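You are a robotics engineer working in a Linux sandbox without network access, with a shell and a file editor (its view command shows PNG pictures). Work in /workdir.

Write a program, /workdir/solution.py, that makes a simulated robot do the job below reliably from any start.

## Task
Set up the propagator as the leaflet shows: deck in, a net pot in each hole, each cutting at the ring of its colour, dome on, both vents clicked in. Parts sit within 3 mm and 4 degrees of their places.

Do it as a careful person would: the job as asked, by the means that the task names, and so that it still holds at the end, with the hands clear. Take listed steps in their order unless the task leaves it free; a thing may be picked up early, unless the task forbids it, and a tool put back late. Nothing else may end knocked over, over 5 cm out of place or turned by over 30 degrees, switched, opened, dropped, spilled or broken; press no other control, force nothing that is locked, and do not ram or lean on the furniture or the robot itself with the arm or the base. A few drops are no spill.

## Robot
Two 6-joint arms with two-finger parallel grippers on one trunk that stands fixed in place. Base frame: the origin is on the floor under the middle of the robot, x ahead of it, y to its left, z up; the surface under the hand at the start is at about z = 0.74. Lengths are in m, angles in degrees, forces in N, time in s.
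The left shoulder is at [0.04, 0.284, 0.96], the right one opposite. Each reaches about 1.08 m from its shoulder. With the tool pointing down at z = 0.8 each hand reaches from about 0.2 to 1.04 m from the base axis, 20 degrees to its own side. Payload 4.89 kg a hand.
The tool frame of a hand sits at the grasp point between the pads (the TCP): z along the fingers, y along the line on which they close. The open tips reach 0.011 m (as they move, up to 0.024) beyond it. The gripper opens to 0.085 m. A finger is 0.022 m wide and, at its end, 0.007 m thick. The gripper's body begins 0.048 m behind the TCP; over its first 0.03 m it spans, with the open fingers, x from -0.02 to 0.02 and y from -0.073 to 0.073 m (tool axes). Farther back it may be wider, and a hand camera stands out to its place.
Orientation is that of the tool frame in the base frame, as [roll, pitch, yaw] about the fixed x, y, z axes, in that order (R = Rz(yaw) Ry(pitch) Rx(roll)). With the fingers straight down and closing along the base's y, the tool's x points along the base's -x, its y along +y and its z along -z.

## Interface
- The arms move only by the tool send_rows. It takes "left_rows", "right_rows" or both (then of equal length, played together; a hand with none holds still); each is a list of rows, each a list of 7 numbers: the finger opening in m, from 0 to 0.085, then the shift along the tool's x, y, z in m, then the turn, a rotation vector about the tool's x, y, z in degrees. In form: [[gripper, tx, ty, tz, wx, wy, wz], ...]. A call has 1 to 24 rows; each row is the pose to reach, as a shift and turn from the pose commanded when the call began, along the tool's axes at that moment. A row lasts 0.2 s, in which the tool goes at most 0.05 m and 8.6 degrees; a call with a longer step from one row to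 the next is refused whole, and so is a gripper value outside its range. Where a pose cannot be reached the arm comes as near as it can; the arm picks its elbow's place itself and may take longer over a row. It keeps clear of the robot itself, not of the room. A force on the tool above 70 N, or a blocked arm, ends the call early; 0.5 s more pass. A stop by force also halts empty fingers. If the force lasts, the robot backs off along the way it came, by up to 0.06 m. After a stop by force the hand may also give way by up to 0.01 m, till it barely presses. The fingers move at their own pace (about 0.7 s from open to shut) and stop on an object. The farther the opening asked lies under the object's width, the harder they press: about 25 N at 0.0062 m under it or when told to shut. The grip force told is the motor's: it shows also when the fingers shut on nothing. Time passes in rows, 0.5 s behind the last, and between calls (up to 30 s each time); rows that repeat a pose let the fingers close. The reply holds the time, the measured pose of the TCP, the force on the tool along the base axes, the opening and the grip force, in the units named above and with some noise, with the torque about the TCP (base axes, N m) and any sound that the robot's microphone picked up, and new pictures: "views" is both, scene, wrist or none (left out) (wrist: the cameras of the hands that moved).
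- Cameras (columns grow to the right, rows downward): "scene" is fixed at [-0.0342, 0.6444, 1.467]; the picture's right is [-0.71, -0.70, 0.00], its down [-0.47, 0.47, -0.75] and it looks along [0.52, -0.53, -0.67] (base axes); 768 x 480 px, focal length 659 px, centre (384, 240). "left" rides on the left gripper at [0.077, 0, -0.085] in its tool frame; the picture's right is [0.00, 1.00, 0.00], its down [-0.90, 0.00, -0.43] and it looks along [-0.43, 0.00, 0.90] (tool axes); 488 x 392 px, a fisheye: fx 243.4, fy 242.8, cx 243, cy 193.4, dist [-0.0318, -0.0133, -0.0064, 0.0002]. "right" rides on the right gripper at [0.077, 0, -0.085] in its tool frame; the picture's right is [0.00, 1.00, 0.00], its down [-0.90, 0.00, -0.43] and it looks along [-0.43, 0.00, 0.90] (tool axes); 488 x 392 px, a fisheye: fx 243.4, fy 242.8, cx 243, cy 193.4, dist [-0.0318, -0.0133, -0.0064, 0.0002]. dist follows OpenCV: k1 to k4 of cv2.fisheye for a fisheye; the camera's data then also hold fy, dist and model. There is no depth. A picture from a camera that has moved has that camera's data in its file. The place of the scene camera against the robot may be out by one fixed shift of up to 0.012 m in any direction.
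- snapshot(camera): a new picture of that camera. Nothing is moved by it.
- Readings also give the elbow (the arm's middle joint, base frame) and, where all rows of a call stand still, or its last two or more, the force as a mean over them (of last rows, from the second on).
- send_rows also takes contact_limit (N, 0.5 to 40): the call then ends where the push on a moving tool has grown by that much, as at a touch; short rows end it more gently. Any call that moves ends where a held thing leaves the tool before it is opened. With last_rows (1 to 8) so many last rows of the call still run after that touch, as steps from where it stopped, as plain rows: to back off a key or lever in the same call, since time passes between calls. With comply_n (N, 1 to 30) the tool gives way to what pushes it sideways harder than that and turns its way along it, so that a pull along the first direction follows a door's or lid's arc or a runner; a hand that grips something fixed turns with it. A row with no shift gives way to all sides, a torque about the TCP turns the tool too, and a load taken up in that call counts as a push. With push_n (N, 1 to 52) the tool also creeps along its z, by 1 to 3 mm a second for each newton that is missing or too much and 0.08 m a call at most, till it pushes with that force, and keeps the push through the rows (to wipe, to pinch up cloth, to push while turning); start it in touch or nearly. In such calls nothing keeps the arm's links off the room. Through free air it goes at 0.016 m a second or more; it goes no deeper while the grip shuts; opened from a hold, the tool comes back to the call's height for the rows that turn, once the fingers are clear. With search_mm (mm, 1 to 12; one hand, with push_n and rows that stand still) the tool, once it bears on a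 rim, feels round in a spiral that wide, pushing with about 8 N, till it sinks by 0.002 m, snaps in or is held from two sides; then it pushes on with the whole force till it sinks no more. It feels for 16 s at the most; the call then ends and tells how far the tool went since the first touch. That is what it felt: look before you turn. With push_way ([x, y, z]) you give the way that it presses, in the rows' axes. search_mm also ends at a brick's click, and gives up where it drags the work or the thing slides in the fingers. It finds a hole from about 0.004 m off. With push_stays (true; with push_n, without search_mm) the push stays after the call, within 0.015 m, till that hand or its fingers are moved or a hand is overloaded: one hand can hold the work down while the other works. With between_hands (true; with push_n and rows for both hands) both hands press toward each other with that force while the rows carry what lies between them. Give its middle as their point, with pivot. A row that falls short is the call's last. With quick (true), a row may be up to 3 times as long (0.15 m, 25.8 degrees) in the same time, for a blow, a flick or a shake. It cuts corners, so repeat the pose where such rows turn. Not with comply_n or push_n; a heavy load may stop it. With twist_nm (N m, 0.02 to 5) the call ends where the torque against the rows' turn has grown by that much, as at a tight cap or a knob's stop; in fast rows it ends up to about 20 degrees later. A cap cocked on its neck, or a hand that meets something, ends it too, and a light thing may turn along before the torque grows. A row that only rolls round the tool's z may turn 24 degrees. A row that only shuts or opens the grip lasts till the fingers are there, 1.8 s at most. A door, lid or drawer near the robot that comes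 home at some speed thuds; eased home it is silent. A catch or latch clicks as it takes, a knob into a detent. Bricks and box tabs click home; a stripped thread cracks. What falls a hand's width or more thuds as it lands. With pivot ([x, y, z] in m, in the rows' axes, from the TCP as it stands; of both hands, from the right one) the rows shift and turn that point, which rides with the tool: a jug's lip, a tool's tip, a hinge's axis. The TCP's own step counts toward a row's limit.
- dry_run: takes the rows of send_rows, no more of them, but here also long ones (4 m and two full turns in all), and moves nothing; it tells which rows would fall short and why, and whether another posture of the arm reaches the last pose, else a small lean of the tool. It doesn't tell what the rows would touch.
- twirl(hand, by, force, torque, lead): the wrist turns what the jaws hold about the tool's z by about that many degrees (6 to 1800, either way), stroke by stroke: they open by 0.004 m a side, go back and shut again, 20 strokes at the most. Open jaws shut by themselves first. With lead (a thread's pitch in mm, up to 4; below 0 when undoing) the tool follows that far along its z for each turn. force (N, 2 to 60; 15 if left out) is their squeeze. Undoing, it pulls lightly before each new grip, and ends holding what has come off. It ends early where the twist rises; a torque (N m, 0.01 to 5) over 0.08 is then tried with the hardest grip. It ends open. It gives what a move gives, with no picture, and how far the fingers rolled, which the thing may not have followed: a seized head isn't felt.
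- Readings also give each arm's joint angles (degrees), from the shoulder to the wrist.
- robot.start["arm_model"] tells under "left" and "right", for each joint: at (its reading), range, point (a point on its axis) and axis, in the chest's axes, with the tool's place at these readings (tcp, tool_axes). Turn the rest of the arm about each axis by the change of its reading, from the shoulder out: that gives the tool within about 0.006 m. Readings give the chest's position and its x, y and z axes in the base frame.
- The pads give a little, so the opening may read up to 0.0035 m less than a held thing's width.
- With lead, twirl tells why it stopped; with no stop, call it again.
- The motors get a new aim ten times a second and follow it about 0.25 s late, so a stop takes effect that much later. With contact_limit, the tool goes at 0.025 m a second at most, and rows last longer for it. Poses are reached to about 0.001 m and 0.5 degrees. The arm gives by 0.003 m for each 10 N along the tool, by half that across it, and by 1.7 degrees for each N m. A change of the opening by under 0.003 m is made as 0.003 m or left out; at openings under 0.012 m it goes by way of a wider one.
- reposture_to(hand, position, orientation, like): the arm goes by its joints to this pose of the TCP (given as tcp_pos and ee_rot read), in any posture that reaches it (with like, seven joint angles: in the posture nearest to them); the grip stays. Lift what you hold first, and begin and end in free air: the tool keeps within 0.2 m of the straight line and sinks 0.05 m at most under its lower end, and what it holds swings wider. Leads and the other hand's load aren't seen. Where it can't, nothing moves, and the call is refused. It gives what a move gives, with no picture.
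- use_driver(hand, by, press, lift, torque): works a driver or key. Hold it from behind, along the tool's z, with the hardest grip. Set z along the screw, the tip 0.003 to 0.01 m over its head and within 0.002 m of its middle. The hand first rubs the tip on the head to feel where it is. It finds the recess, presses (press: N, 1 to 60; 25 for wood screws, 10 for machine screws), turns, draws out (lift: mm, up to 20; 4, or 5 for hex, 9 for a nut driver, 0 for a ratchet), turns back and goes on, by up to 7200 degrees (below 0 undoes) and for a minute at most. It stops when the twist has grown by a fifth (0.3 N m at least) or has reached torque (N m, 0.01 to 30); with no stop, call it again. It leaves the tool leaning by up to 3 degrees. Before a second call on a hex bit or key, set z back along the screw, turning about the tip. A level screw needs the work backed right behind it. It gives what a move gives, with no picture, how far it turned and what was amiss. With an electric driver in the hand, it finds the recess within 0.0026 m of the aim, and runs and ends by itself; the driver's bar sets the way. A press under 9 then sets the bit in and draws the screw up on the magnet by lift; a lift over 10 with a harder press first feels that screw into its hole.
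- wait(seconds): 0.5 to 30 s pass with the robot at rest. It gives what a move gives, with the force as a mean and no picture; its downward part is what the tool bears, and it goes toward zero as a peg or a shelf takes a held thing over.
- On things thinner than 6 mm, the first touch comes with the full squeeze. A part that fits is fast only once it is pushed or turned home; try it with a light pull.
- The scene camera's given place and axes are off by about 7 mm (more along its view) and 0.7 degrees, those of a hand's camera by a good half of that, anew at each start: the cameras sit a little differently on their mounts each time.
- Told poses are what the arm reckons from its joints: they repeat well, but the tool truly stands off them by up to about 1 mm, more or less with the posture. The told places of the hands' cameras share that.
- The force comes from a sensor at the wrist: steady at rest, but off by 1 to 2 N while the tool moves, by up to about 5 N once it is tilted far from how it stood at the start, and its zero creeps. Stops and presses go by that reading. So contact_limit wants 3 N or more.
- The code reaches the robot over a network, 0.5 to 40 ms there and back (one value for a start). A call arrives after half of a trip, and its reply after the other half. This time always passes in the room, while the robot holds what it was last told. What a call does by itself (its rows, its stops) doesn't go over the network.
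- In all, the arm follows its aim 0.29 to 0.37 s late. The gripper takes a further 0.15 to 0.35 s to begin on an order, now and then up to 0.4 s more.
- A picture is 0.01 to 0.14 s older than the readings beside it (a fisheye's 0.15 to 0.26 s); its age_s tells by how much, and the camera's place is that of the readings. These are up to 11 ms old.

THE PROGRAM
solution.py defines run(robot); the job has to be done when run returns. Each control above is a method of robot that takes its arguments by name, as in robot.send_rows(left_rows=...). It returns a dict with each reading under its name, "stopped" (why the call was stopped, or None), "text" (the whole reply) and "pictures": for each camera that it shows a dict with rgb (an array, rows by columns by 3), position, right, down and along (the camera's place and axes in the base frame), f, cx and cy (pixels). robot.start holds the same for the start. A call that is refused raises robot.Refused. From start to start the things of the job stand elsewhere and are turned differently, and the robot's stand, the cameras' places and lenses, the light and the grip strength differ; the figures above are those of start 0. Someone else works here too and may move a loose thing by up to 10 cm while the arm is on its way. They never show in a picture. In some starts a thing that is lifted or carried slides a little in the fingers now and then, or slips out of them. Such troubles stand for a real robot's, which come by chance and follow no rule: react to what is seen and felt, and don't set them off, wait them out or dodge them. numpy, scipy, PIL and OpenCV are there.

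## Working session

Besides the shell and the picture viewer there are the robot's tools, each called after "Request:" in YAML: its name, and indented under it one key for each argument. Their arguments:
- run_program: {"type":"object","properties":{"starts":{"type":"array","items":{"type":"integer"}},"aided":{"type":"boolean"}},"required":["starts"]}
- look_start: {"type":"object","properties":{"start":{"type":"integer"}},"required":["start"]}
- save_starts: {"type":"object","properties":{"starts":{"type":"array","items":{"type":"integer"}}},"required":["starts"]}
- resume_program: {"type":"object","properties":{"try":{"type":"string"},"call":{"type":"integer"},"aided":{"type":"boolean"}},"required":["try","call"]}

Start 0 reads:
time_s: 0.0
left_tcp_pos: [0.5174, 0.2164, 1.0989]
left_ee_rot: [-180.0, 0.1, -180.0]
left_wrist_force: [0.0, 0.0, 0.0]
left_torque: [0.0, 0.0, 0.0]
left_gripper_width: 0.0851
left_finger_force: 0.0
left_joint angles: [8.5, -1.0, 0.0, 97.5, 96.5, 90.1, 8.5]
left_elbow: [0.051, 0.4138, 1.3851]
right_tcp_pos: [0.5391, -0.1518, 1.077]
right_ee_rot: [-179.9, 0.0, -179.9]
right_wrist_force: [0.0, 0.0, 0.0]
right_torque: [0.0, 0.0, 0.0]
right_gripper_width: 0.0851
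right_finger_force: 0.0
right_joint angles: [15.2, 6.2, 0.0, 93.2, 99.3, 90.1, 15.0]
right_elbow: [0.1019, -0.401, 1.3829]
chest position: [0.0001, -0.0, 0.96]
chest axes: [[1.0, 0.0, 0.0], [0.0, 1.0, 0.0], [0.0, 0.0, 1.0]]
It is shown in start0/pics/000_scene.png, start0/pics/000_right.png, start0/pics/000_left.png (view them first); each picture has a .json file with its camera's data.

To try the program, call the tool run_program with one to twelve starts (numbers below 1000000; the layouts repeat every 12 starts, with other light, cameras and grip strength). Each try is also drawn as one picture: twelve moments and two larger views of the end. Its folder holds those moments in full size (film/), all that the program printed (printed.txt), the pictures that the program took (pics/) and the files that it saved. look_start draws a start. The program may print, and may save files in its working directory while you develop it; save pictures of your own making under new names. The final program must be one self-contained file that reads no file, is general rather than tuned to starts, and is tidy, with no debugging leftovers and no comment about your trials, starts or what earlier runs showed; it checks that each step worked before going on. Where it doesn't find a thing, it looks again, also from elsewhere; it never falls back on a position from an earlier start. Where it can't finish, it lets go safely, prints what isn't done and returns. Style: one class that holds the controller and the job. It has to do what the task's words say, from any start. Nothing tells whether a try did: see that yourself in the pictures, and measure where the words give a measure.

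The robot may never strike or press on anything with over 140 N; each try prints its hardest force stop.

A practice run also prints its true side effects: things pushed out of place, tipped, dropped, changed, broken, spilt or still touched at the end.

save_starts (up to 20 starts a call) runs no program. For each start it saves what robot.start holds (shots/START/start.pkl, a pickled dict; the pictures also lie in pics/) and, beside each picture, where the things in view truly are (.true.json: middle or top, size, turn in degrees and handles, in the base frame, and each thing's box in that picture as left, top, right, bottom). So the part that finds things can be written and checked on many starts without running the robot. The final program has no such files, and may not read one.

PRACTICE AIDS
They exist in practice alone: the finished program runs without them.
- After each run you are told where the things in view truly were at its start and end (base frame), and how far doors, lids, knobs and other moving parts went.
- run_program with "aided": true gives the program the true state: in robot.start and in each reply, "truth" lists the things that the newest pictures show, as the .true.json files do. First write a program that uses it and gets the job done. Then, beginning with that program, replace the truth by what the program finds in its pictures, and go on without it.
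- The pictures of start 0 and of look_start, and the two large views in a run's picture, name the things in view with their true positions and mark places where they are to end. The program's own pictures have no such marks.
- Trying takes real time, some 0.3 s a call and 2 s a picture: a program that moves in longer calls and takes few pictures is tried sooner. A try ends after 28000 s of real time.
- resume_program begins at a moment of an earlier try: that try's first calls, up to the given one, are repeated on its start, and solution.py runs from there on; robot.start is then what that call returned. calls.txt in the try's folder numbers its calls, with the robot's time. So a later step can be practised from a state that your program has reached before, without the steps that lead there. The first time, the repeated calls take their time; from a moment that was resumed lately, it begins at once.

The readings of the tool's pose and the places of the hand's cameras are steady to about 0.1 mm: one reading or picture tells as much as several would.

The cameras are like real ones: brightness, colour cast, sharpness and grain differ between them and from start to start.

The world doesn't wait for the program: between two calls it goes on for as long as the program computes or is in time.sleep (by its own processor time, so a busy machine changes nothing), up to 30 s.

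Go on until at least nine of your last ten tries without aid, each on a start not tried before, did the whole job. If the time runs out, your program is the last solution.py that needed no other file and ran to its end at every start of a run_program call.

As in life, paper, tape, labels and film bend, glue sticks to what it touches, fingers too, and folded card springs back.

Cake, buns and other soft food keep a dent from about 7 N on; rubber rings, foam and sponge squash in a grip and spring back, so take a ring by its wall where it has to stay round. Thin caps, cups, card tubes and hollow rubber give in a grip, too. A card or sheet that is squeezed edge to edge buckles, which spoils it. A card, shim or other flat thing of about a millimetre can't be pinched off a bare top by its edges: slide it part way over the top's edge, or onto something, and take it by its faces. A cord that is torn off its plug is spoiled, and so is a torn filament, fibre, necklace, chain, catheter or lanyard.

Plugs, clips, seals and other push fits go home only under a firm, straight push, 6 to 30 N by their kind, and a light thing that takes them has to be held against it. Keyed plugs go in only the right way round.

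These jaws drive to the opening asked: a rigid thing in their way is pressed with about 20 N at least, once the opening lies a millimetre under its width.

```bash
cd /workdir; ls -laR . | head -50; cat start0/pics/*.json
```

```text
.:
total 16
drwxr-xr-x  4 agent agent 4096 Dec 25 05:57 .
drwxr-xr-x 22 root  root  4096 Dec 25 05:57 ..
drwxr-xr-x  2 agent agent 4096 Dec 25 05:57 pics
drwxr-xr-x  3 agent agent 4096 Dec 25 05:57 start0

./pics:
total 8
drwxr-xr-x 2 agent agent 4096 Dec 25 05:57 .
drwxr-xr-x 4 agent agent 4096 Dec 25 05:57 ..

./start0:
total 12
drwxr-xr-x 3 agent agent 4096 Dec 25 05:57 .
drwxr-xr-x 4 agent agent 4096 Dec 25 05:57 ..
drwxr-xr-x 2 agent agent 4096 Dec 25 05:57 pics

./start0/pics:
total 1228
drwxr-xr-x 2 agent agent   4096 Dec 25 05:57 .
drwxr-xr-x 3 agent agent   4096 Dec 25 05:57 ..
-rw-r--r-- 1 agent agent    274 Jan  1  1970 000_left.json
-rw-r--r-- 1 agent agent 334797 Jan  1  1970 000_left.png
-rw-r--r-- 1 agent agent    275 Jan  1  1970 000_right.json
-rw-r--r-- 1 agent agent 307920 Jan  1  1970 000_right.png
-rw-r--r-- 1 agent agent    199 Jan  1  1970 000_scene.json
-rw-r--r-- 1 agent agent 589213 Jan  1  1970 000_scene.png
{"position": [0.4396, 0.2157, 1.1833], "right": [-0.0002, 1.0, 0.0008], "down": [0.9019, -0.0002, 0.4319], "along": [0.4319, 0.0008, -0.9019], "f": 243.4, "cx": 243.0, "cy": 193.4, "fy": 242.8, "dist": [-0.0318, -0.0133, -0.0064, 0.0002], "model": "fisheye", "age_s": 0.171}{"position": [0.461, -0.1511, 1.1618], "right": [-0.0013, 1.0, -0.0014], "down": [0.9024, 0.0018, 0.4309], "along": [0.4309, -0.0007, -0.9024], "f": 243.4, "cx": 243.0, "cy": 193.4, "fy": 242.8, "dist": [-0.0318, -0.0133, -0.0064, 0.0002], "model": "fisheye", "age_s": 0.247}{"position": [-0.0342, 0.6444, 1.467], "right": [-0.7123, -0.7018, 0.0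], "down": [-0.4676, 0.4746, -0.7458], "along": [0.5234, -0.5312, -0.6662], "f": 659.4, "cx": 384.0, "cy": 240.0, "age_s": 0.068}
```

View /workdir/start0/pics/000_scene.png

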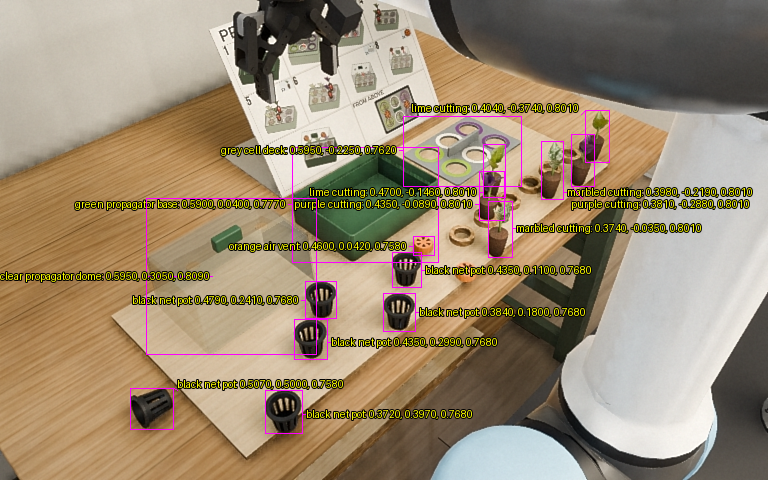

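View /workdir/start0/pics/000_right.png

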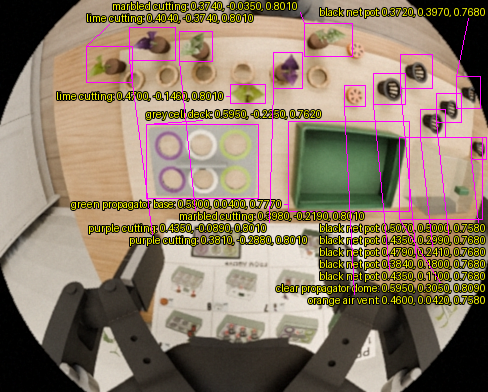

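View /workdir/start0/pics/000_left.png

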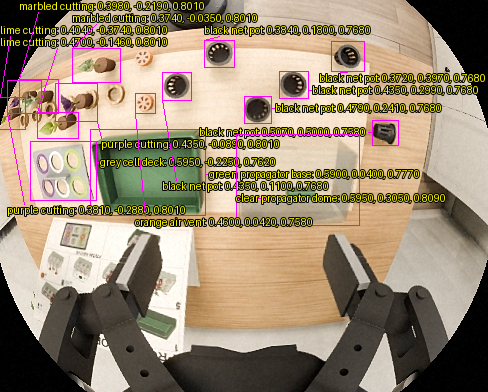

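Request:
save_starts:
  starts: [0,1,2,3,4,5,6,7,8,9,10,11]

```text
shots/0: start.pkl, pics/000_scene.true.json, pics/000_right.true.json, pics/000_left.true.json
shots/1: start.pkl, pics/000_scene.true.json, pics/000_right.true.json, pics/000_left.true.json
shots/2: start.pkl, pics/000_scene.true.json, pics/000_right.true.json, pics/000_left.true.json
shots/3: start.pkl, pics/000_scene.true.json, pics/000_right.true.json, pics/000_left.true.json
shots/4: start.pkl, pics/000_scene.true.json, pics/000_right.true.json, pics/000_left.true.json
shots/5: start.pkl, pics/000_scene.true.json, pics/000_right.true.json, pics/000_left.true.json
shots/6: start.pkl, pics/000_scene.true.json, pics/000_right.true.json, pics/000_left.true.json
shots/7: start.pkl, pics/000_scene.true.json, pics/000_right.true.json, pics/000_left.true.json
shots/8: start.pkl, pics/000_scene.true.json, pics/000_right.true.json, pics/000_left.true.json
shots/9: start.pkl, pics/000_scene.true.json, pics/000_right.true.json, pics/000_left.true.json
shots/10: start.pkl, pics/000_scene.true.json, pics/000_right.true.json, pics/000_left.true.json
shots/11: start.pkl, pics/000_scene.true.json, pics/000_right.true.json, pics/000_left.true.json
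```

```bash
cd /workdir; nproc; free -g; python3 -V; python3 -c "import cv2,scipy,numpy,PIL;print(cv2.__version__,scipy.__version__,numpy.__version__,PIL.__version__)"; pip list 2>/dev/null
```

```text
2
               total        used        free      shared  buff/cache   available
Mem:               3           0           3           0           0           3
Swap:              0           0           0
Python 3.13.15
4.12.0 1.16.1 2.3.5 12.3.0
```

```bash
cd /workdir; ls shots/0 shots/0/pics; cat shots/0/pics/000_scene.true.json; echo; python3 -c "
import pickle
d=pickle.load(open('shots/0/start.pkl','rb'))
for k,v in d.items():
    if k=='pictures':
        for c,p in v.items(): print(c,{a:(b.shape if hasattr(b,'shape') and b.ndim>1 else b) for a,b in p.items()})
    else: print(k,v)
"
```

```text
shots/0:
pics
start.pkl

shots/0/pics:
000_left.json
000_left.png
000_left.true.json
000_right.json
000_right.png
000_right.true.json
000_scene.json
000_scene.png
000_scene.true.json
{"time_s": 0.0, "things": [{"name": "green propagator base", "centre": [0.59, 0.04, 0.777], "size": [0.205, 0.145, 0.057], "yaw": -90.0, "tilt": 0, "foot_top_z": [0.749, 0.806], "box": [292, 147, 438, 262]}, {"name": "grey cell deck", "centre": [0.595, -0.225, 0.762], "size": [0.196, 0.136, 0.027], "yaw": -90.0, "tilt": 0, "foot_top_z": [0.749, 0.776], "box": [403, 116, 521, 186]}, {"name": "black net pot", "centre": [0.507, 0.5, 0.758], "size": [0.044, 0.042, 0.039], "yaw": -10.0, "tilt": 80, "foot_top_z": [0.725, 0.79], "box": [130, 388, 173, 429]}, {"name": "lime cutting", "centre": [0.47, -0.146, 0.801], "size": [0.047, 0.031, 0.104], "yaw": 83.0, "tilt": 0, "foot_top_z": [0.749, 0.853], "box": [483, 144, 505, 197]}, {"name": "black net pot", "centre": [0.372, 0.397, 0.768], "size": [0.044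, 0.042, 0.039], "yaw": 83.0, "tilt": 0, "foot_top_z": [0.749, 0.788], "box": [265, 390, 302, 433]}, {"name": "lime cutting", "centre": [0.404, -0.374, 0.801], "size": [0.047, 0.031, 0.104], "yaw": -53.0, "tilt": 0, "foot_top_z": [0.749, 0.853], "box": [585, 110, 609, 162]}, {"name": "black net pot", "centre": [0.435, 0.299, 0.768], "size": [0.044, 0.042, 0.039], "yaw": -90.0, "tilt": 0, "foot_top_z": [0.749, 0.788], "box": [294, 319, 327, 359]}, {"name": "marbled cutting", "centre": [0.374, -0.035, 0.801], "size": [0.047, 0.031, 0.104], "yaw": -93.0, "tilt": 0, "foot_top_z": [0.749, 0.853], "box": [488, 201, 512, 257]}, {"name": "black net pot", "centre": [0.479, 0.241, 0.768], "size": [0.044, 0.042, 0.039], "yaw": -88.0, "tilt": 0, "foot_top_z": [0.749, 0.788], "box": [305, 281, 336, 318]}, {"name": "marbled cutting", "centre": [0.398, -0.219, 0.801], "size": [0.047, 0.031, 0.104], "yaw": 133.0, "tilt": 0, "foot_top_z": [0.749, 0.853], "box": [541, 141, 563, 199]}, {"name": "black net pot", "centre": [0.384, 0.18, 0.768], "size": [0.044, 0.042, 0.039], "yaw": 91.0, "tilt": 0, "foot_top_z": [0.749, 0.788], "box": [383, 293, 415, 331]}, {"name": "purple cutting", "centre": [0.435, -0.089, 0.801], "size": [0.047, 0.031, 0.104], "yaw": 0.0, "tilt": 0, "foot_top_z": [0.749, 0.853], "box": [479, 171, 504, 220]}, {"name": "black net pot", "centre": [0.435, 0.11, 0.768], "size": [0.044, 0.042, 0.039], "yaw": -90.0, "tilt": 0, "foot_top_z": [0.749, 0.788], "box": [392, 252, 421, 287]}, {"name": "purple cutting", "centre": [0.381, -0.288, 0.801], "size": [0.047, 0.031, 0.104], "yaw": -73.0, "tilt": 0, "foot_top_z": [0.749, 0.853], "box": [571, 134, 594, 186]}, {"name": "clear propagator dome", "centre": [0.595, 0.305, 0.809], "size": [0.196, 0.136, 0.12], "yaw": -90.0, "tilt": 0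, "foot_top_z": [0.749, 0.869], "box": [146, 198, 316, 354]}, {"name": "orange air vent", "centre": [0.46, 0.042, 0.758], "size": [0.032, 0.032, 0.019], "yaw": -90.0, "tilt": 0, "foot_top_z": [0.749, 0.768], "box": [413, 236, 434, 255]}]}
stopped None
text time_s: 0.0
left_tcp_pos: [0.5174, 0.2164, 1.0989]
left_ee_rot: [-180.0, 0.1, -180.0]
left_wrist_force: [0.0, 0.0, 0.0]
left_torque: [0.0, 0.0, 0.0]
left_gripper_width: 0.0851
left_finger_force: 0.0
left_joint angles: [8.5, -1.0, 0.0, 97.5, 96.5, 90.1, 8.5]
left_elbow: [0.051, 0.4138, 1.3851]
right_tcp_pos: [0.5391, -0.1518, 1.077]
right_ee_rot: [-179.9, 0.0, -179.9]
right_wrist_force: [0.0, 0.0, 0.0]
right_torque: [0.0, 0.0, 0.0]
right_gripper_width: 0.0851
right_finger_force: 0.0
right_joint angles: [15.2, 6.2, 0.0, 93.2, 99.3, 90.1, 15.0]
right_elbow: [0.1019, -0.401, 1.3829]
chest position: [0.0001, -0.0, 0.96]
chest axes: [[1.0, 0.0, 0.0], [0.0, 1.0, 0.0], [0.0, 0.0, 1.0]]
time_s 0.0
left_tcp_pos [0.5174, 0.2164, 1.0989]
left_ee_rot [-180.0, 0.1, -180.0]
left_wrist_force [0.0, 0.0, 0.0]
left_torque [0.0, 0.0, 0.0]
left_gripper_width 0.0851
left_finger_force 0.0
left_joint angles [8.5, -1.0, 0.0, 97.5, 96.5, 90.1, 8.5]
left_elbow [0.051, 0.4138, 1.3851]
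right_tcp_pos [0.5391, -0.1518, 1.077]
right_ee_rot [-179.9, 0.0, -179.9]
right_wrist_force [0.0, 0.0, 0.0]
right_torque [0.0, 0.0, 0.0]
right_gripper_width 0.0851
right_finger_force 0.0
right_joint angles [15.2, 6.2, 0.0, 93.2, 99.3, 90.1, 15.0]
right_elbow [0.1019, -0.401, 1.3829]
chest position [0.0001, -0.0, 0.96]
chest axes [[1.0, 0.0, 0.0], [0.0, 1.0, 0.0], [0.0, 0.0, 1.0]]
scene {'position': array([-0.0342,  0.6444,  1.467 ]), 'right': array([-0.7123, -0.7018,  0.    ]), 'down': array([-0.4676,  0.4746, -0.7458]), 'along': array([ 0.5234, -0.5312, -0.6662]), 'f': 659.4, 'cx': 384.0, 'cy': 240.0, 'age_s': 0.068, 'rgb': (480, 768, 3)}
right {'position': array([ 0.461 , -0.1511,  1.1618]), 'right': array([-0.0013,  1.    , -0.0014]), 'down': array([0.9024, 0.0018, 0.4309]), 'along': array([ 4.309e-01, -7.000e-04, -9.024e-01]), 'f': 243.4, 'cx': 243.0, 'cy': 193.4, 'fy': 242.8, 'dist': array([-0.0318, -0.0133, -0.0064,  0.0002]), 'model': 'fisheye', 'age_s': 0.247, 'rgb': (392, 488, 3)}
left {'position': array([0.4396, 0.2157, 1.1833]), 'right': array([-2.e-04,  1.e+00,  8.e-04]), 'down': array([ 9.019e-01, -2.000e-04,  4.319e-01]), 'along': array([ 4.319e-01,  8.000e-04, -9.019e-01]), 'f': 243.4, 'cx': 243.0, 'cy': 193.4, 'fy': 242.8, 'dist': array([-0.0318, -0.0133, -0.0064,  0.0002]), 'model': 'fisheye', 'age_s': 0.171, 'rgb': (392, 488, 3)}
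arm_model {'left': {'at': [8.49, -1.03, 0.0, 97.48, 96.53, 90.06, 8.5], 'range': [[-170.0, 170.0], [-95.0, 112.0], [0.0, 0.0], [2.0, 164.0], [-66.0, 273.0], [-170.0, 170.0], [-175.0, 175.0]], 'point': [[0.06, 0.42, 0.0], [0.0396, 0.2835, 0.0], [0.0396, 0.2835, 0.0], [0.0514, 0.4142, 0.4249], [0.4367, 0.3567, 0.3809], [0.4179, 0.2311, 0.3809], [0.517, 0.2164, 0.281]], 'axis': [[0.0, 0.0, -1.0], [0.1477, 0.989, 0.0], [0.0, 0.0, 0.0], [0.1477, 0.989, 0.0], [-0.1477, -0.989, 0.0], [0.989, -0.1477, 0.0014], [-0.0015, -0.0008, 1.0]], 'slides': [False, False, False, False, False, False, False], 'tcp': [0.5172, 0.2165, 0.139], 'tool_axes': [[-1.0, -0.0002, -0.0015], [-0.0002, 1.0, 0.0008], [0.0015, 0.0008, -1.0]]}, 'right': {'at': [15.15, 6.16, 0.0, 93.17, 99.33, 90.06, 15.05], 'range': [[-170.0, 170.0], [-95.0, 112.0], [0.0, 0.0], [2.0, 164.0], [-66.0, 273.0], [-170.0, 170.0], [-175.0, 175.0]], 'point': [[0.06, -0.42, 0.0], [0.0239, -0.2868, 0.0], [0.0239, -0.2868, 0.0], [0.1022, -0.4013, 0.4225], [0.4756, -0.3002, 0.359], [0.4424, -0.1776, 0.359], [0.5389, -0.1516, 0.259]], 'axis': [[0.0, 0.0, 1.0], [-0.2614, 0.9652, 0.0], [0.0, 0.0, 0.0], [-0.2614, 0.9652, 0.0], [0.2614, -0.9652, 0.0], [-0.9652, -0.2614, 0.0], [0.0003, -0.001, -1.0]], 'slides': [False, False, False, False, False, False, False], 'tcp': [0.539, -0.1517, 0.1169], 'tool_axes': [[-1.0, -0.0018, -0.0003], [-0.0018, 1.0, -0.001], [0.0003, -0.001, -1.0]]}}
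```

```bash
cd /workdir; python3 -c "
from PIL import Image
ims=[Image.open(f'shots/{i}/pics/000_scene.png') for i in range(12)]
W,H=768,480
for k in range(2):
    m=Image.new('RGB',(W*2,H*3))
    for j in range(6): m.paste(ims[k*6+j],((j%2)*W,(j//2)*H))
    m.save(f'pics/scenes{k}.png')
"
```

```text
(no output)
```

View /workdir/pics/scenes0.png

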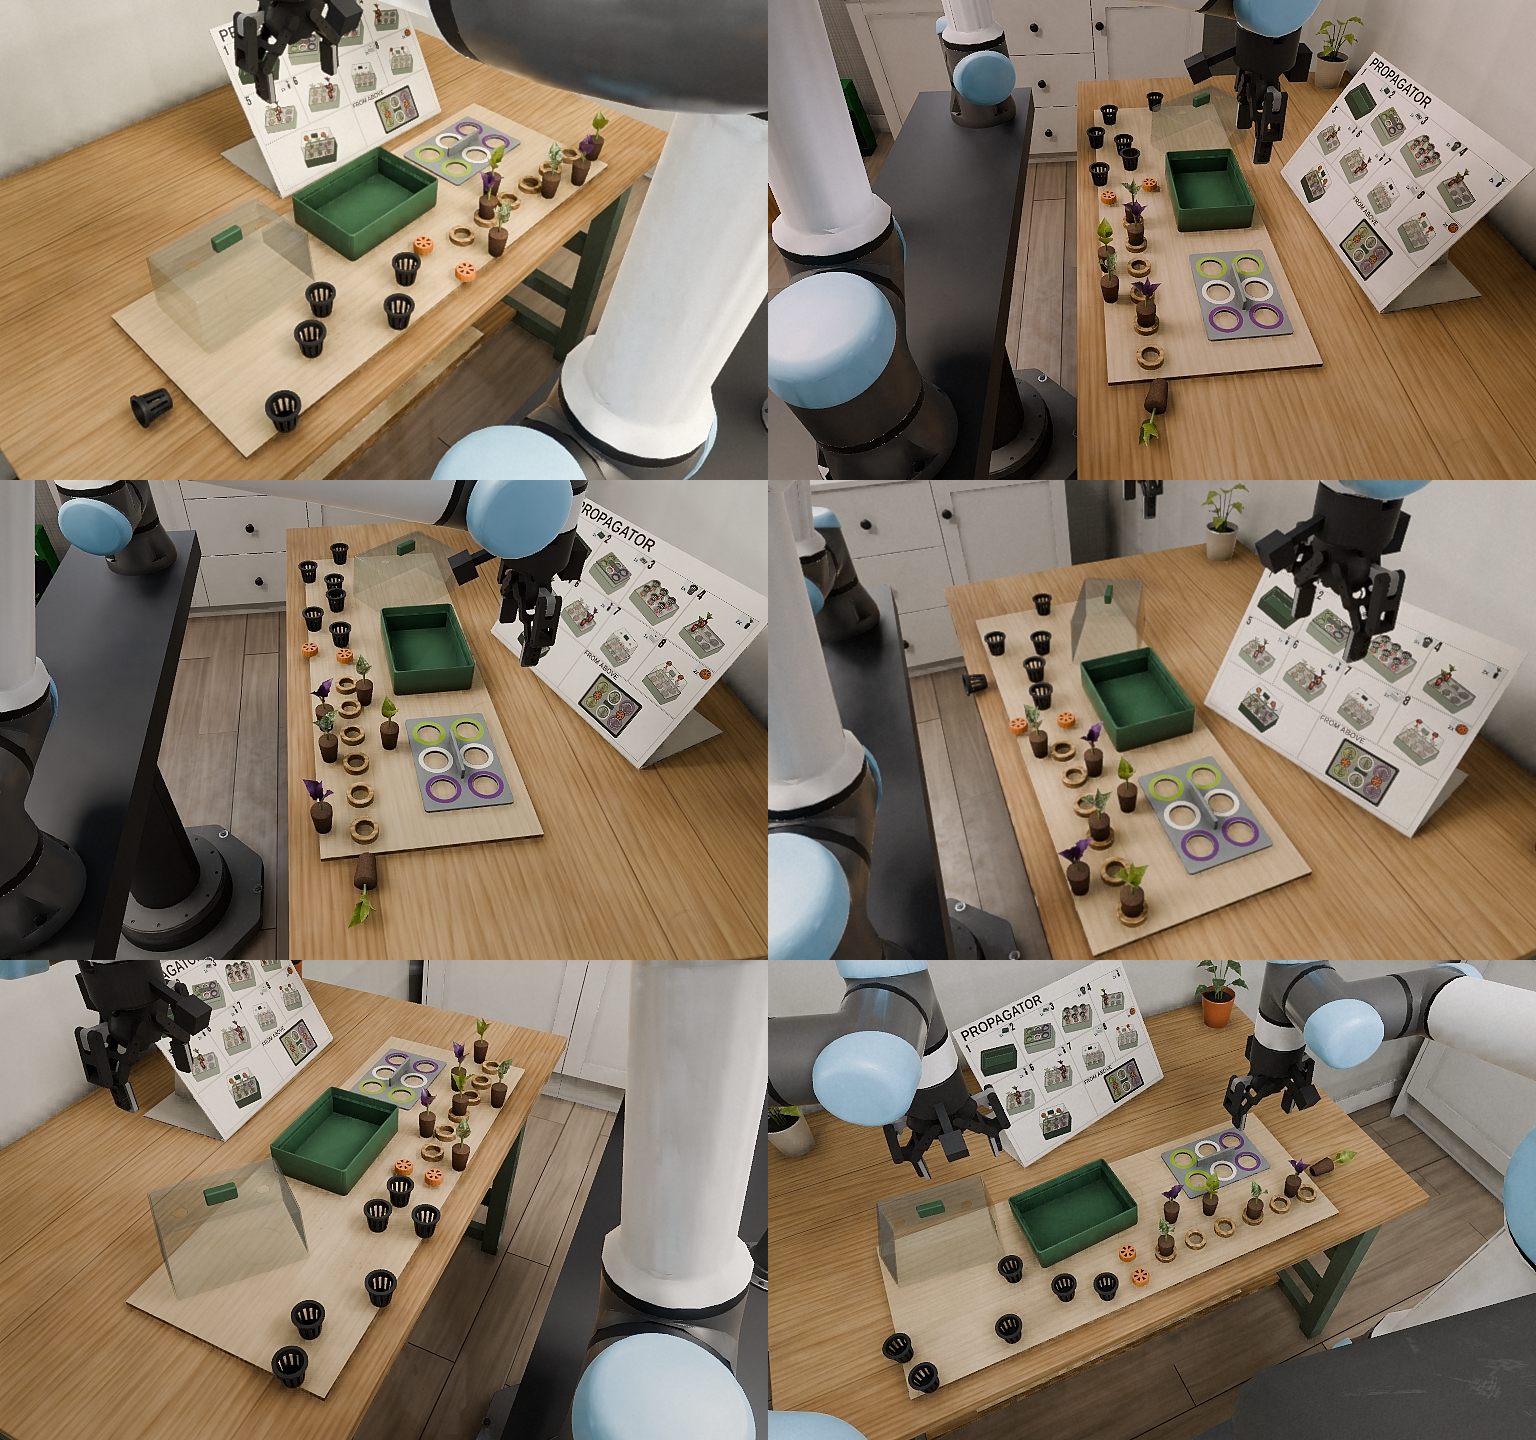

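View /workdir/pics/scenes1.png

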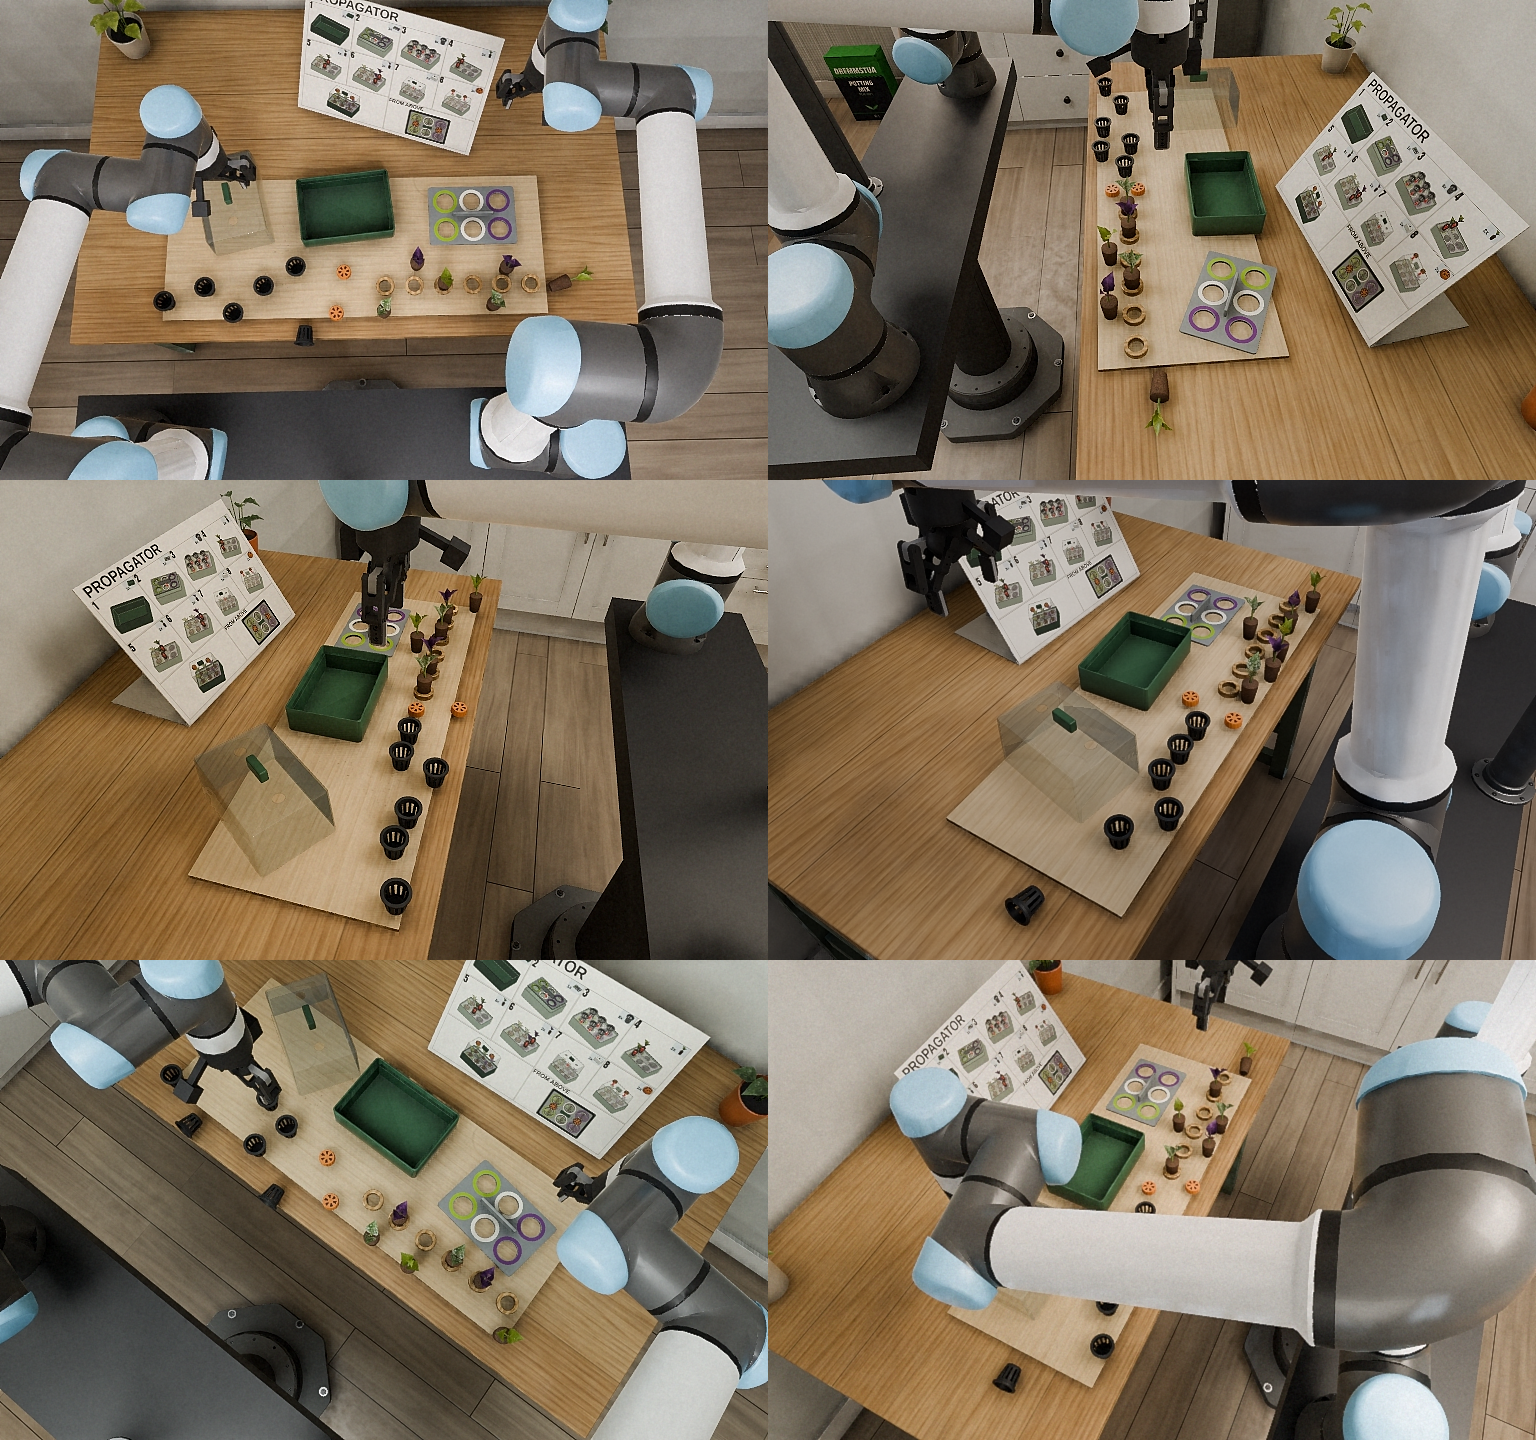

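```bash
cd /workdir; cat > lst.py <<'E'
import json,pickle,sys
for i in map(int,sys.argv[1:]):
    th={}
    for c in ['scene','left','right']:
        for t in json.load(open(f'shots/{i}/pics/000_{c}.true.json'))['things']:
            th[(t['name'],tuple(t['centre']))]=t
    d=pickle.load(open(f'shots/{i}/start.pkl','rb'))
    print('== start',i,d['left_tcp_pos'],d['left_ee_rot'],d['right_tcp_pos'],d['right_ee_rot'],d['chest position'], d['chest axes'][0])
    for k in sorted(th):
        t=th[k]; print('  ',t['name'],t['centre'],t['yaw'],t['tilt'],t['foot_top_z'],{a:b for a,b in t.items() if a not in('name','centre','yaw','tilt','foot_top_z','box','size')} or '')
E
python3 lst.py 0 1 2 3 4 5 6 7 8 9 10 11
```

```text
== start 0 [0.5174, 0.2164, 1.0989] [-180.0, 0.1, -180.0] [0.5391, -0.1518, 1.077] [-179.9, 0.0, -179.9] [0.0001, -0.0, 0.96] [1.0, 0.0, 0.0]
   black net pot [0.372, 0.397, 0.768] 83.0 0 [0.749, 0.788] 
   black net pot [0.384, 0.18, 0.768] 91.0 0 [0.749, 0.788] 
   black net pot [0.435, 0.11, 0.768] -90.0 0 [0.749, 0.788] 
   black net pot [0.435, 0.299, 0.768] -90.0 0 [0.749, 0.788] 
   black net pot [0.479, 0.241, 0.768] -88.0 0 [0.749, 0.788] 
   black net pot [0.507, 0.5, 0.758] -10.0 80 [0.725, 0.79] 
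   clear propagator dome [0.595, 0.305, 0.809] -90.0 0 [0.749, 0.869] 
   green propagator base [0.59, 0.04, 0.777] -90.0 0 [0.749, 0.806] 
   grey cell deck [0.595, -0.225, 0.762] -90.0 0 [0.749, 0.776] 
   lime cutting [0.404, -0.374, 0.801] -53.0 0 [0.749, 0.853] 
   lime cutting [0.47, -0.146, 0.801] 83.0 0 [0.749, 0.853] 
   marbled cutting [0.374, -0.035, 0.801] -93.0 0 [0.749, 0.853] 
   marbled cutting [0.398, -0.219, 0.801] 133.0 0 [0.749, 0.853] 
   orange air vent [0.46, 0.042, 0.758] -90.0 0 [0.749, 0.768] 
   purple cutting [0.381, -0.288, 0.801] -73.0 0 [0.749, 0.853] 
   purple cutting [0.435, -0.089, 0.801] 0.0 0 [0.749, 0.853] 
== start 1 [0.5656, 0.4454, 1.1] [-180.0, -0.1, -179.9] [0.5361, -0.1647, 1.0406] [-179.9, 0.0, 180.0] [-0.0001, -0.0, 0.9599] [1.0, 0.0, 0.0]
   black net pot [0.323, 0.326, 0.768] -81.0 0 [0.749, 0.788] 
   black net pot [0.326, 0.172, 0.768] 179.0 0 [0.749, 0.788] 
   black net pot [0.359, 0.435, 0.768] 28.0 0 [0.749, 0.788] 
   black net pot [0.385, 0.286, 0.768] -90.0 0 [0.749, 0.788] 
   black net pot [0.395, 0.224, 0.768] 2.0 0 [0.749, 0.788] 
   black net pot [0.48, 0.495, 0.768] 106.0 0 [0.749, 0.788] 
   clear propagator dome [0.565, 0.318, 0.809] -147.0 0 [0.749, 0.869] 
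   green propagator base [0.54, 0.09, 0.777] -90.0 0 [0.749, 0.806] 
   grey cell deck [0.545, -0.175, 0.762] -90.0 0 [0.749, 0.776] 
   lime cutting [0.33, -0.096, 0.801] -97.0 0 [0.749, 0.853] 
   lime cutting [0.379, -0.389, 0.756] 170.0 85 [0.723, 0.789] 
   marbled cutting [0.332, -0.168, 0.801] 42.0 0 [0.749, 0.853] 
   marbled cutting [0.385, 0.025, 0.801] 0.0 0 [0.749, 0.853] 
   orange air vent [0.428, 0.138, 0.758] 125.0 0 [0.749, 0.768] 
   purple cutting [0.385, -0.231, 0.801] 0.0 0 [0.749, 0.853] 
   purple cutting [0.385, -0.039, 0.801] 0.0 0 [0.749, 0.853] 
== start 2 [0.5543, 0.2659, 1.0578] [-179.9, 0.0, -180.0] [0.693, -0.2583, 1.0124] [180.0, 0.0, -180.0] [0.0, 0.0001, 0.96] [1.0, 0.0, 0.0]
   black net pot [0.43, 0.364, 0.768] -150.0 0 [0.749, 0.788] 
   black net pot [0.434, 0.171, 0.768] 177.0 0 [0.749, 0.788] 
   black net pot [0.485, 0.11, 0.768] -90.0 0 [0.749, 0.788] 
   black net pot [0.485, 0.236, 0.768] -90.0 0 [0.749, 0.788] 
   black net pot [0.485, 0.299, 0.768] -90.0 0 [0.749, 0.788] 
   black net pot [0.507, 0.441, 0.768] 34.0 0 [0.749, 0.788] 
   clear propagator dome [0.641, 0.284, 0.809] 33.0 0 [0.749, 0.869] 
   green propagator base [0.64, 0.04, 0.777] -90.0 0 [0.749, 0.806] 
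   grey cell deck [0.645, -0.225, 0.762] -90.0 0 [0.749, 0.776] 
   lime cutting [0.476, -0.438, 0.756] -6.0 85 [0.725, 0.786] 
   lime cutting [0.543, -0.181, 0.801] 92.0 0 [0.749, 0.853] 
   marbled cutting [0.444, -0.197, 0.801] -165.0 0 [0.749, 0.853] 
   marbled cutting [0.514, -0.071, 0.801] 92.0 0 [0.749, 0.853] 
   orange air vent [0.488, 0.053, 0.758] -105.0 0 [0.749, 0.768] 
   purple cutting [0.427, -0.33, 0.801] -33.0 0 [0.749, 0.853] 
   purple cutting [0.442, -0.126, 0.801] -153.0 0 [0.749, 0.853] 
== start 3 [0.6124, 0.1503, 1.0636] [-180.0, 0.0, -179.9] [0.6232, -0.3612, 1.1049] [-179.8, 0.1, -179.9] [-0.0, 0.0, 0.96] [1.0, 0.0004, 0.0]
   black net pot [0.281, 0.167, 0.756] -80.0 85 [0.725, 0.788] 
   black net pot [0.342, 0.264, 0.768] -12.0 0 [0.749, 0.788] 
   black net pot [0.385, 0.06, 0.768] -90.0 0 [0.749, 0.788] 
   black net pot [0.394, 0.146, 0.768] -61.0 0 [0.749, 0.788] 
   black net pot [0.429, 0.232, 0.768] 71.0 0 [0.749, 0.788] 
   black net pot [0.471, 0.384, 0.768] -151.0 0 [0.749, 0.788] 
   clear propagator dome [0.575, 0.223, 0.809] -117.0 0 [0.749, 0.869] 
   green propagator base [0.54, -0.01, 0.777] -90.0 0 [0.749, 0.806] 
   grey cell deck [0.545, -0.275, 0.762] -90.0 0 [0.749, 0.776] 
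   lime cutting [0.385, -0.395, 0.801] 0.0 0 [0.749, 0.853] 
   lime cutting [0.442, -0.228, 0.801] 83.0 0 [0.749, 0.853] 
   marbled cutting [0.349, -0.064, 0.801] -64.0 0 [0.749, 0.853] 
   marbled cutting [0.385, -0.267, 0.801] 0.0 0 [0.749, 0.853] 
   orange air vent [0.41, -0.008, 0.758] -90.0 0 [0.749, 0.768] 
   purple cutting [0.333, -0.336, 0.801] 174.0 0 [0.749, 0.853] 
   purple cutting [0.419, -0.139, 0.801] -165.0 0 [0.749, 0.853] 
== start 4 [0.6448, 0.2843, 1.0434] [-180.0, -0.1, 180.0] [0.6405, -0.3431, 1.0242] [-180.0, 0.0, -179.9] [-0.0001, -0.0001, 0.9599] [1.0, 0.0004, 0.0]
   black net pot [0.372, 0.103, 0.768] -125.0 0 [0.749, 0.788] 
   black net pot [0.375, 0.248, 0.768] -15.0 0 [0.749, 0.788] 
   black net pot [0.418, 0.404, 0.768] 108.0 0 [0.749, 0.788] 
   black net pot [0.435, 0.06, 0.768] -90.0 0 [0.749, 0.788] 
   black net pot [0.435, 0.336, 0.768] 67.0 0 [0.749, 0.788] 
   black net pot [0.442, 0.125, 0.768] 176.0 0 [0.749, 0.788] 
   clear propagator dome [0.616, 0.26, 0.809] 51.0 0 [0.749, 0.869] 
   green propagator base [0.59, -0.01, 0.777] -90.0 0 [0.749, 0.806] 
   grey cell deck [0.595, -0.275, 0.762] -90.0 0 [0.749, 0.776] 
   lime cutting [0.435, -0.203, 0.801] 0.0 0 [0.749, 0.853] 
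   lime cutting [0.47, -0.415, 0.801] -31.0 0 [0.749, 0.853] 
   marbled cutting [0.38, -0.063, 0.801] -79.0 0 [0.749, 0.853] 
   marbled cutting [0.382, -0.273, 0.801] 49.0 0 [0.749, 0.853] 
   orange air vent [0.46, -0.008, 0.758] -90.0 0 [0.749, 0.768] 
   purple cutting [0.468, -0.123, 0.801] -40.0 0 [0.749, 0.853] 
   purple cutting [0.473, -0.292, 0.801] 156.0 0 [0.749, 0.853] 
== start 5 [0.5503, 0.1072, 1.0867] [-180.0, 0.0, -179.9] [0.5085, -0.3577, 1.0095] [-180.0, 0.0, -179.9] [0.0001, -0.0, 0.9601] [1.0, 0.0004, 0.0]
   black net pot [0.43, 0.276, 0.768] 121.0 0 [0.749, 0.788] 
   black net pot [0.452, 0.132, 0.768] -86.0 0 [0.749, 0.788] 
   black net pot [0.455, -0.043, 0.768] 97.0 0 [0.749, 0.788] 
   black net pot [0.485, 0.023, 0.768] -90.0 0 [0.749, 0.788] 
   black net pot [0.498, 0.303, 0.768] -82.0 0 [0.749, 0.788] 
   black net pot [0.562, 0.095, 0.768] -87.0 0 [0.749, 0.788] 
   clear propagator dome [0.686, 0.185, 0.809] -97.0 0 [0.749, 0.869] 
   green propagator base [0.632, -0.052, 0.777] 95.0 0 [0.749, 0.806] 
   grey cell deck [0.645, -0.375, 0.762] -90.0 0 [0.749, 0.776] 
   lime cutting [0.529, -0.594, 0.756] -7.0 85 [0.723, 0.789] 
   lime cutting [0.534, -0.296, 0.801] 132.0 0 [0.749, 0.853] 
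   marbled cutting [0.485, -0.367, 0.801] 0.0 0 [0.749, 0.853] 
   marbled cutting [0.485, -0.175, 0.801] 0.0 0 [0.749, 0.853] 
   orange air vent [0.51, -0.108, 0.758] -90.0 0 [0.749, 0.768] 
   purple cutting [0.502, -0.467, 0.801] -125.0 0 [0.749, 0.853] 
   purple cutting [0.55, -0.22, 0.801] 79.0 0 [0.749, 0.853] 
== start 6 [0.5153, 0.2207, 1.0749] [180.0, 0.0, 180.0] [0.6486, -0.3435, 1.1042] [-180.0, 0.0, 180.0] [-0.0, 0.0, 0.96] [1.0, 0.0, 0.0]
   black net pot [0.281, 0.1, 0.756] -109.0 85 [0.727, 0.785] 
   black net pot [0.328, 0.249, 0.768] 102.0 0 [0.749, 0.788] 
   black net pot [0.356, 0.397, 0.768] -81.0 0 [0.749, 0.788] 
   black net pot [0.385, 0.186, 0.768] -90.0 0 [0.749, 0.788] 
   black net pot [0.385, 0.312, 0.768] -90.0 0 [0.749, 0.788] 
   black net pot [0.426, 0.118, 0.768] 123.0 0 [0.749, 0.788] 
   clear propagator dome [0.57, 0.256, 0.809] 13.0 0 [0.749, 0.869] 
   green propagator base [0.558, 0.01, 0.777] -84.0 0 [0.749, 0.806] 
   grey cell deck [0.545, -0.275, 0.762] -90.0 0 [0.749, 0.776] 
   lime cutting [0.385, -0.203, 0.801] 0.0 0 [0.749, 0.853] 
   lime cutting [0.393, -0.487, 0.756] -164.0 85 [0.725, 0.786] 
   marbled cutting [0.326, -0.071, 0.801] 135.0 0 [0.749, 0.853] 
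   marbled cutting [0.337, -0.306, 0.801] -148.0 0 [0.749, 0.853] 
   orange air vent [0.417, 0.015, 0.758] -68.0 0 [0.749, 0.768] 
   purple cutting [0.417, -0.339, 0.801] -122.0 0 [0.749, 0.853] 
   purple cutting [0.43, -0.145, 0.801] -4.0 0 [0.749, 0.853] 
== start 7 [0.63, 0.2174, 1.0255] [179.9, -0.1, -179.8] [0.5238, -0.1984, 1.0721] [179.9, -0.1, -179.9] [0.0002, 0.0001, 0.9598] [1.0, 0.0, 0.0]
   black net pot [0.413, 0.135, 0.768] -177.0 0 [0.749, 0.788] 
   black net pot [0.417, 0.231, 0.768] -70.0 0 [0.749, 0.788] 
   black net pot [0.423, 0.419, 0.768] 149.0 0 [0.749, 0.788] 
   black net pot [0.465, 0.326, 0.768] -89.0 0 [0.749, 0.788] 
   black net pot [0.467, 0.074, 0.768] -89.0 0 [0.749, 0.788] 
   black net pot [0.483, 0.158, 0.768] 36.0 0 [0.749, 0.788] 
   clear propagator dome [0.659, 0.3, 0.809] -180.0 0 [0.749, 0.869] 
   green propagator base [0.671, -0.034, 0.777] 89.0 0 [0.749, 0.806] 
   grey cell deck [0.648, -0.292, 0.762] -114.0 0 [0.749, 0.776] 
   lime cutting [0.43, -0.188, 0.801] 141.0 0 [0.749, 0.853] 
   lime cutting [0.503, -0.483, 0.757] 175.0 84 [0.732, 0.782] 
   marbled cutting [0.468, -0.061, 0.801] 1.0 0 [0.749, 0.853] 
   marbled cutting [0.47, -0.253, 0.801] 1.0 0 [0.749, 0.853] 
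   orange air vent [0.493, 0.007, 0.758] -89.0 0 [0.749, 0.768] 
   purple cutting [0.429, -0.311, 0.801] -124.0 0 [0.749, 0.853] 
   purple cutting [0.469, -0.125, 0.801] 1.0 0 [0.749, 0.853] 
== start 8 [0.5553, 0.0754, 1.0658] [180.0, 0.0, -180.0] [0.5348, -0.4144, 1.0423] [-180.0, 0.0, 180.0] [-0.0001, -0.0001, 0.9598] [1.0, 0.0004, 0.0]
   black net pot [0.471, 0.072, 0.768] -127.0 0 [0.749, 0.788] 
   black net pot [0.482, 0.305, 0.768] 90.0 0 [0.749, 0.788] 
   black net pot [0.497, 0.164, 0.768] 2.0 0 [0.749, 0.788] 
   black net pot [0.505, 0.222, 0.768] 95.0 0 [0.749, 0.788] 
   black net pot [0.535, -0.013, 0.768] -90.0 0 [0.749, 0.788] 
   black net pot [0.535, 0.05, 0.768] -90.0 0 [0.749, 0.788] 
   clear propagator dome [0.72, 0.204, 0.809] -36.0 0 [0.749, 0.869] 
   green propagator base [0.691, -0.082, 0.777] -90.0 0 [0.749, 0.806] 
   grey cell deck [0.697, -0.347, 0.762] -90.0 0 [0.749, 0.776] 
   lime cutting [0.479, -0.489, 0.801] -22.0 0 [0.749, 0.853] 
   lime cutting [0.581, -0.289, 0.801] -14.0 0 [0.749, 0.853] 
   marbled cutting [0.536, -0.34, 0.801] 0.0 0 [0.749, 0.853] 
   marbled cutting [0.536, -0.148, 0.801] 0.0 0 [0.749, 0.853] 
   orange air vent [0.538, -0.085, 0.758] 48.0 0 [0.749, 0.768] 
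   purple cutting [0.536, -0.212, 0.801] 0.0 0 [0.749, 0.853] 
   purple cutting [0.537, -0.404, 0.801] 0.0 0 [0.749, 0.853] 
== start 9 [0.6335, 0.3083, 1.0703] [-180.0, 0.0, 180.0] [0.6242, -0.2867, 1.017] [-180.0, 0.0, 180.0] [-0.0, 0.0001, 0.9599] [1.0, 0.0, 0.0]
   black net pot [0.33, 0.294, 0.768] -176.0 0 [0.749, 0.788] 
   black net pot [0.377, 0.233, 0.768] -90.0 0 [0.749, 0.788] 
   black net pot [0.377, 0.359, 0.768] -90.0 0 [0.749, 0.788] 
   black net pot [0.378, 0.107, 0.768] -90.0 0 [0.749, 0.788] 
   black net pot [0.378, 0.17, 0.768] -90.0 0 [0.749, 0.788] 
   black net pot [0.429, 0.507, 0.758] -5.0 80 [0.733, 0.782] 
   clear propagator dome [0.525, 0.276, 0.809] 167.0 0 [0.749, 0.869] 
   green propagator base [0.561, 0.007, 0.777] -86.0 0 [0.749, 0.806] 
   grey cell deck [0.54, -0.227, 0.762] -90.0 0 [0.749, 0.776] 
   lime cutting [0.331, -0.162, 0.801] -108.0 0 [0.749, 0.853] 
   lime cutting [0.335, -0.365, 0.801] -27.0 0 [0.749, 0.853] 
   marbled cutting [0.337, -0.022, 0.801] 90.0 0 [0.749, 0.853] 
   marbled cutting [0.414, -0.203, 0.801] -160.0 0 [0.749, 0.853] 
   orange air vent [0.426, 0.04, 0.758] -22.0 0 [0.749, 0.768] 
   purple cutting [0.323, -0.1, 0.801] -174.0 0 [0.749, 0.853] 
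   purple cutting [0.349, -0.265, 0.801] -85.0 0 [0.749, 0.853] 
== start 10 [0.5319, 0.175, 1.0089] [-180.0, 0.0, 179.9] [0.6798, -0.3683, 1.0027] [-179.9, 0.1, -179.9] [0.0, -0.0, 0.96] [1.0, 0.0004, 0.0]
   black net pot [0.433, 0.102, 0.756] 89.0 85 [0.725, 0.788] 
   black net pot [0.447, 0.33, 0.758] 87.0 80 [0.733, 0.782] 
   black net pot [0.489, 0.186, 0.768] -96.0 0 [0.749, 0.788] 
   black net pot [0.501, 0.415, 0.768] -78.0 0 [0.749, 0.788] 
   black net pot [0.556, 0.162, 0.768] -163.0 0 [0.749, 0.788] 
   black net pot [0.579, 0.229, 0.768] 0.0 0 [0.749, 0.788] 
   clear propagator dome [0.738, 0.239, 0.809] 57.0 0 [0.749, 0.869] 
   green propagator base [0.7, 0.002, 0.777] -91.0 0 [0.749, 0.806] 
   grey cell deck [0.663, -0.271, 0.762] -100.0 0 [0.749, 0.776] 
   lime cutting [0.479, -0.192, 0.801] -103.0 0 [0.749, 0.853] 
   lime cutting [0.48, -0.401, 0.801] 110.0 0 [0.749, 0.853] 
   marbled cutting [0.48, -0.106, 0.801] -170.0 0 [0.749, 0.853] 
   marbled cutting [0.54, -0.252, 0.801] -1.0 0 [0.749, 0.853] 
   orange air vent [0.556, 0.064, 0.758] -71.0 0 [0.749, 0.768] 
   purple cutting [0.539, -0.316, 0.801] -1.0 0 [0.749, 0.853] 
   purple cutting [0.543, -0.124, 0.801] -1.0 0 [0.749, 0.853] 
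== start 11 [0.6635, 0.4002, 1.007] [-180.0, 0.1, -180.0] [0.5408, -0.1474, 1.0605] [-180.0, 0.0, 180.0] [0.0001, -0.0001, 0.96] [1.0, 0.0, 0.0]
   black net pot [0.481, 0.444, 0.768] 12.0 0 [0.749, 0.788] 
   black net pot [0.495, 0.289, 0.768] 80.0 0 [0.749, 0.788] 
   black net pot [0.511, 0.369, 0.768] 132.0 0 [0.749, 0.788] 
   black net pot [0.535, 0.16, 0.768] -90.0 0 [0.749, 0.788] 
   black net pot [0.585, 0.262, 0.768] -28.0 0 [0.749, 0.788] 
   black net pot [0.61, 0.558, 0.758] 14.0 80 [0.725, 0.79] 
   clear propagator dome [0.695, 0.355, 0.809] -90.0 0 [0.749, 0.869] 
   green propagator base [0.69, 0.09, 0.777] -90.0 0 [0.749, 0.806] 
   grey cell deck [0.695, -0.175, 0.762] -90.0 0 [0.749, 0.776] 
   lime cutting [0.506, -0.39, 0.757] -168.0 84 [0.732, 0.782] 
   lime cutting [0.573, -0.096, 0.801] -49.0 0 [0.749, 0.853] 
   marbled cutting [0.481, -0.134, 0.801] -6.0 0 [0.749, 0.853] 
   marbled cutting [0.535, 0.025, 0.801] 0.0 0 [0.749, 0.853] 
   orange air vent [0.56, 0.092, 0.758] -90.0 0 [0.749, 0.768] 
   purple cutting [0.482, -0.057, 0.801] 81.0 0 [0.749, 0.853] 
   purple cutting [0.535, -0.231, 0.801] 0.0 0 [0.749, 0.853] 
```

Request:
look_start:
  start: 6

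```text
time_s: 0.0
left_tcp_pos: [0.5153, 0.2207, 1.0749]
left_ee_rot: [180.0, 0.0, 180.0]
left_wrist_force: [0.0, 0.0, 0.0]
left_torque: [0.0, 0.0, 0.0]
left_gripper_width: 0.0851
left_finger_force: 0.1
left_joint angles: [8.0, -1.0, 0.0, 101.0, 100.0, 90.0, 8.0]
left_elbow: [0.0521, 0.414, 1.3848]
right_tcp_pos: [0.6486, -0.3435, 1.1042]
right_ee_rot: [-180.0, 0.0, 180.0]
right_wrist_force: [0.0, 0.0, 0.0]
right_torque: [0.0, 0.0, 0.0]
right_gripper_width: 0.0851
right_finger_force: 0.0
right_joint angles: [-5.6, 11.9, 0.0, 82.5, 94.4, 90.0, -5.6]
right_elbow: [0.148, -0.4219, 1.3759]
chest position: [-0.0, 0.0, 0.96]
chest axes: [[1.0, 0.0, 0.0], [0.0, 1.0, 0.0], [0.0, 0.0, 1.0]]
pictures: runs/002_start6/pics/000_scene.png, runs/002_start6/pics/000_right.png, runs/002_start6/pics/000_left.png
```

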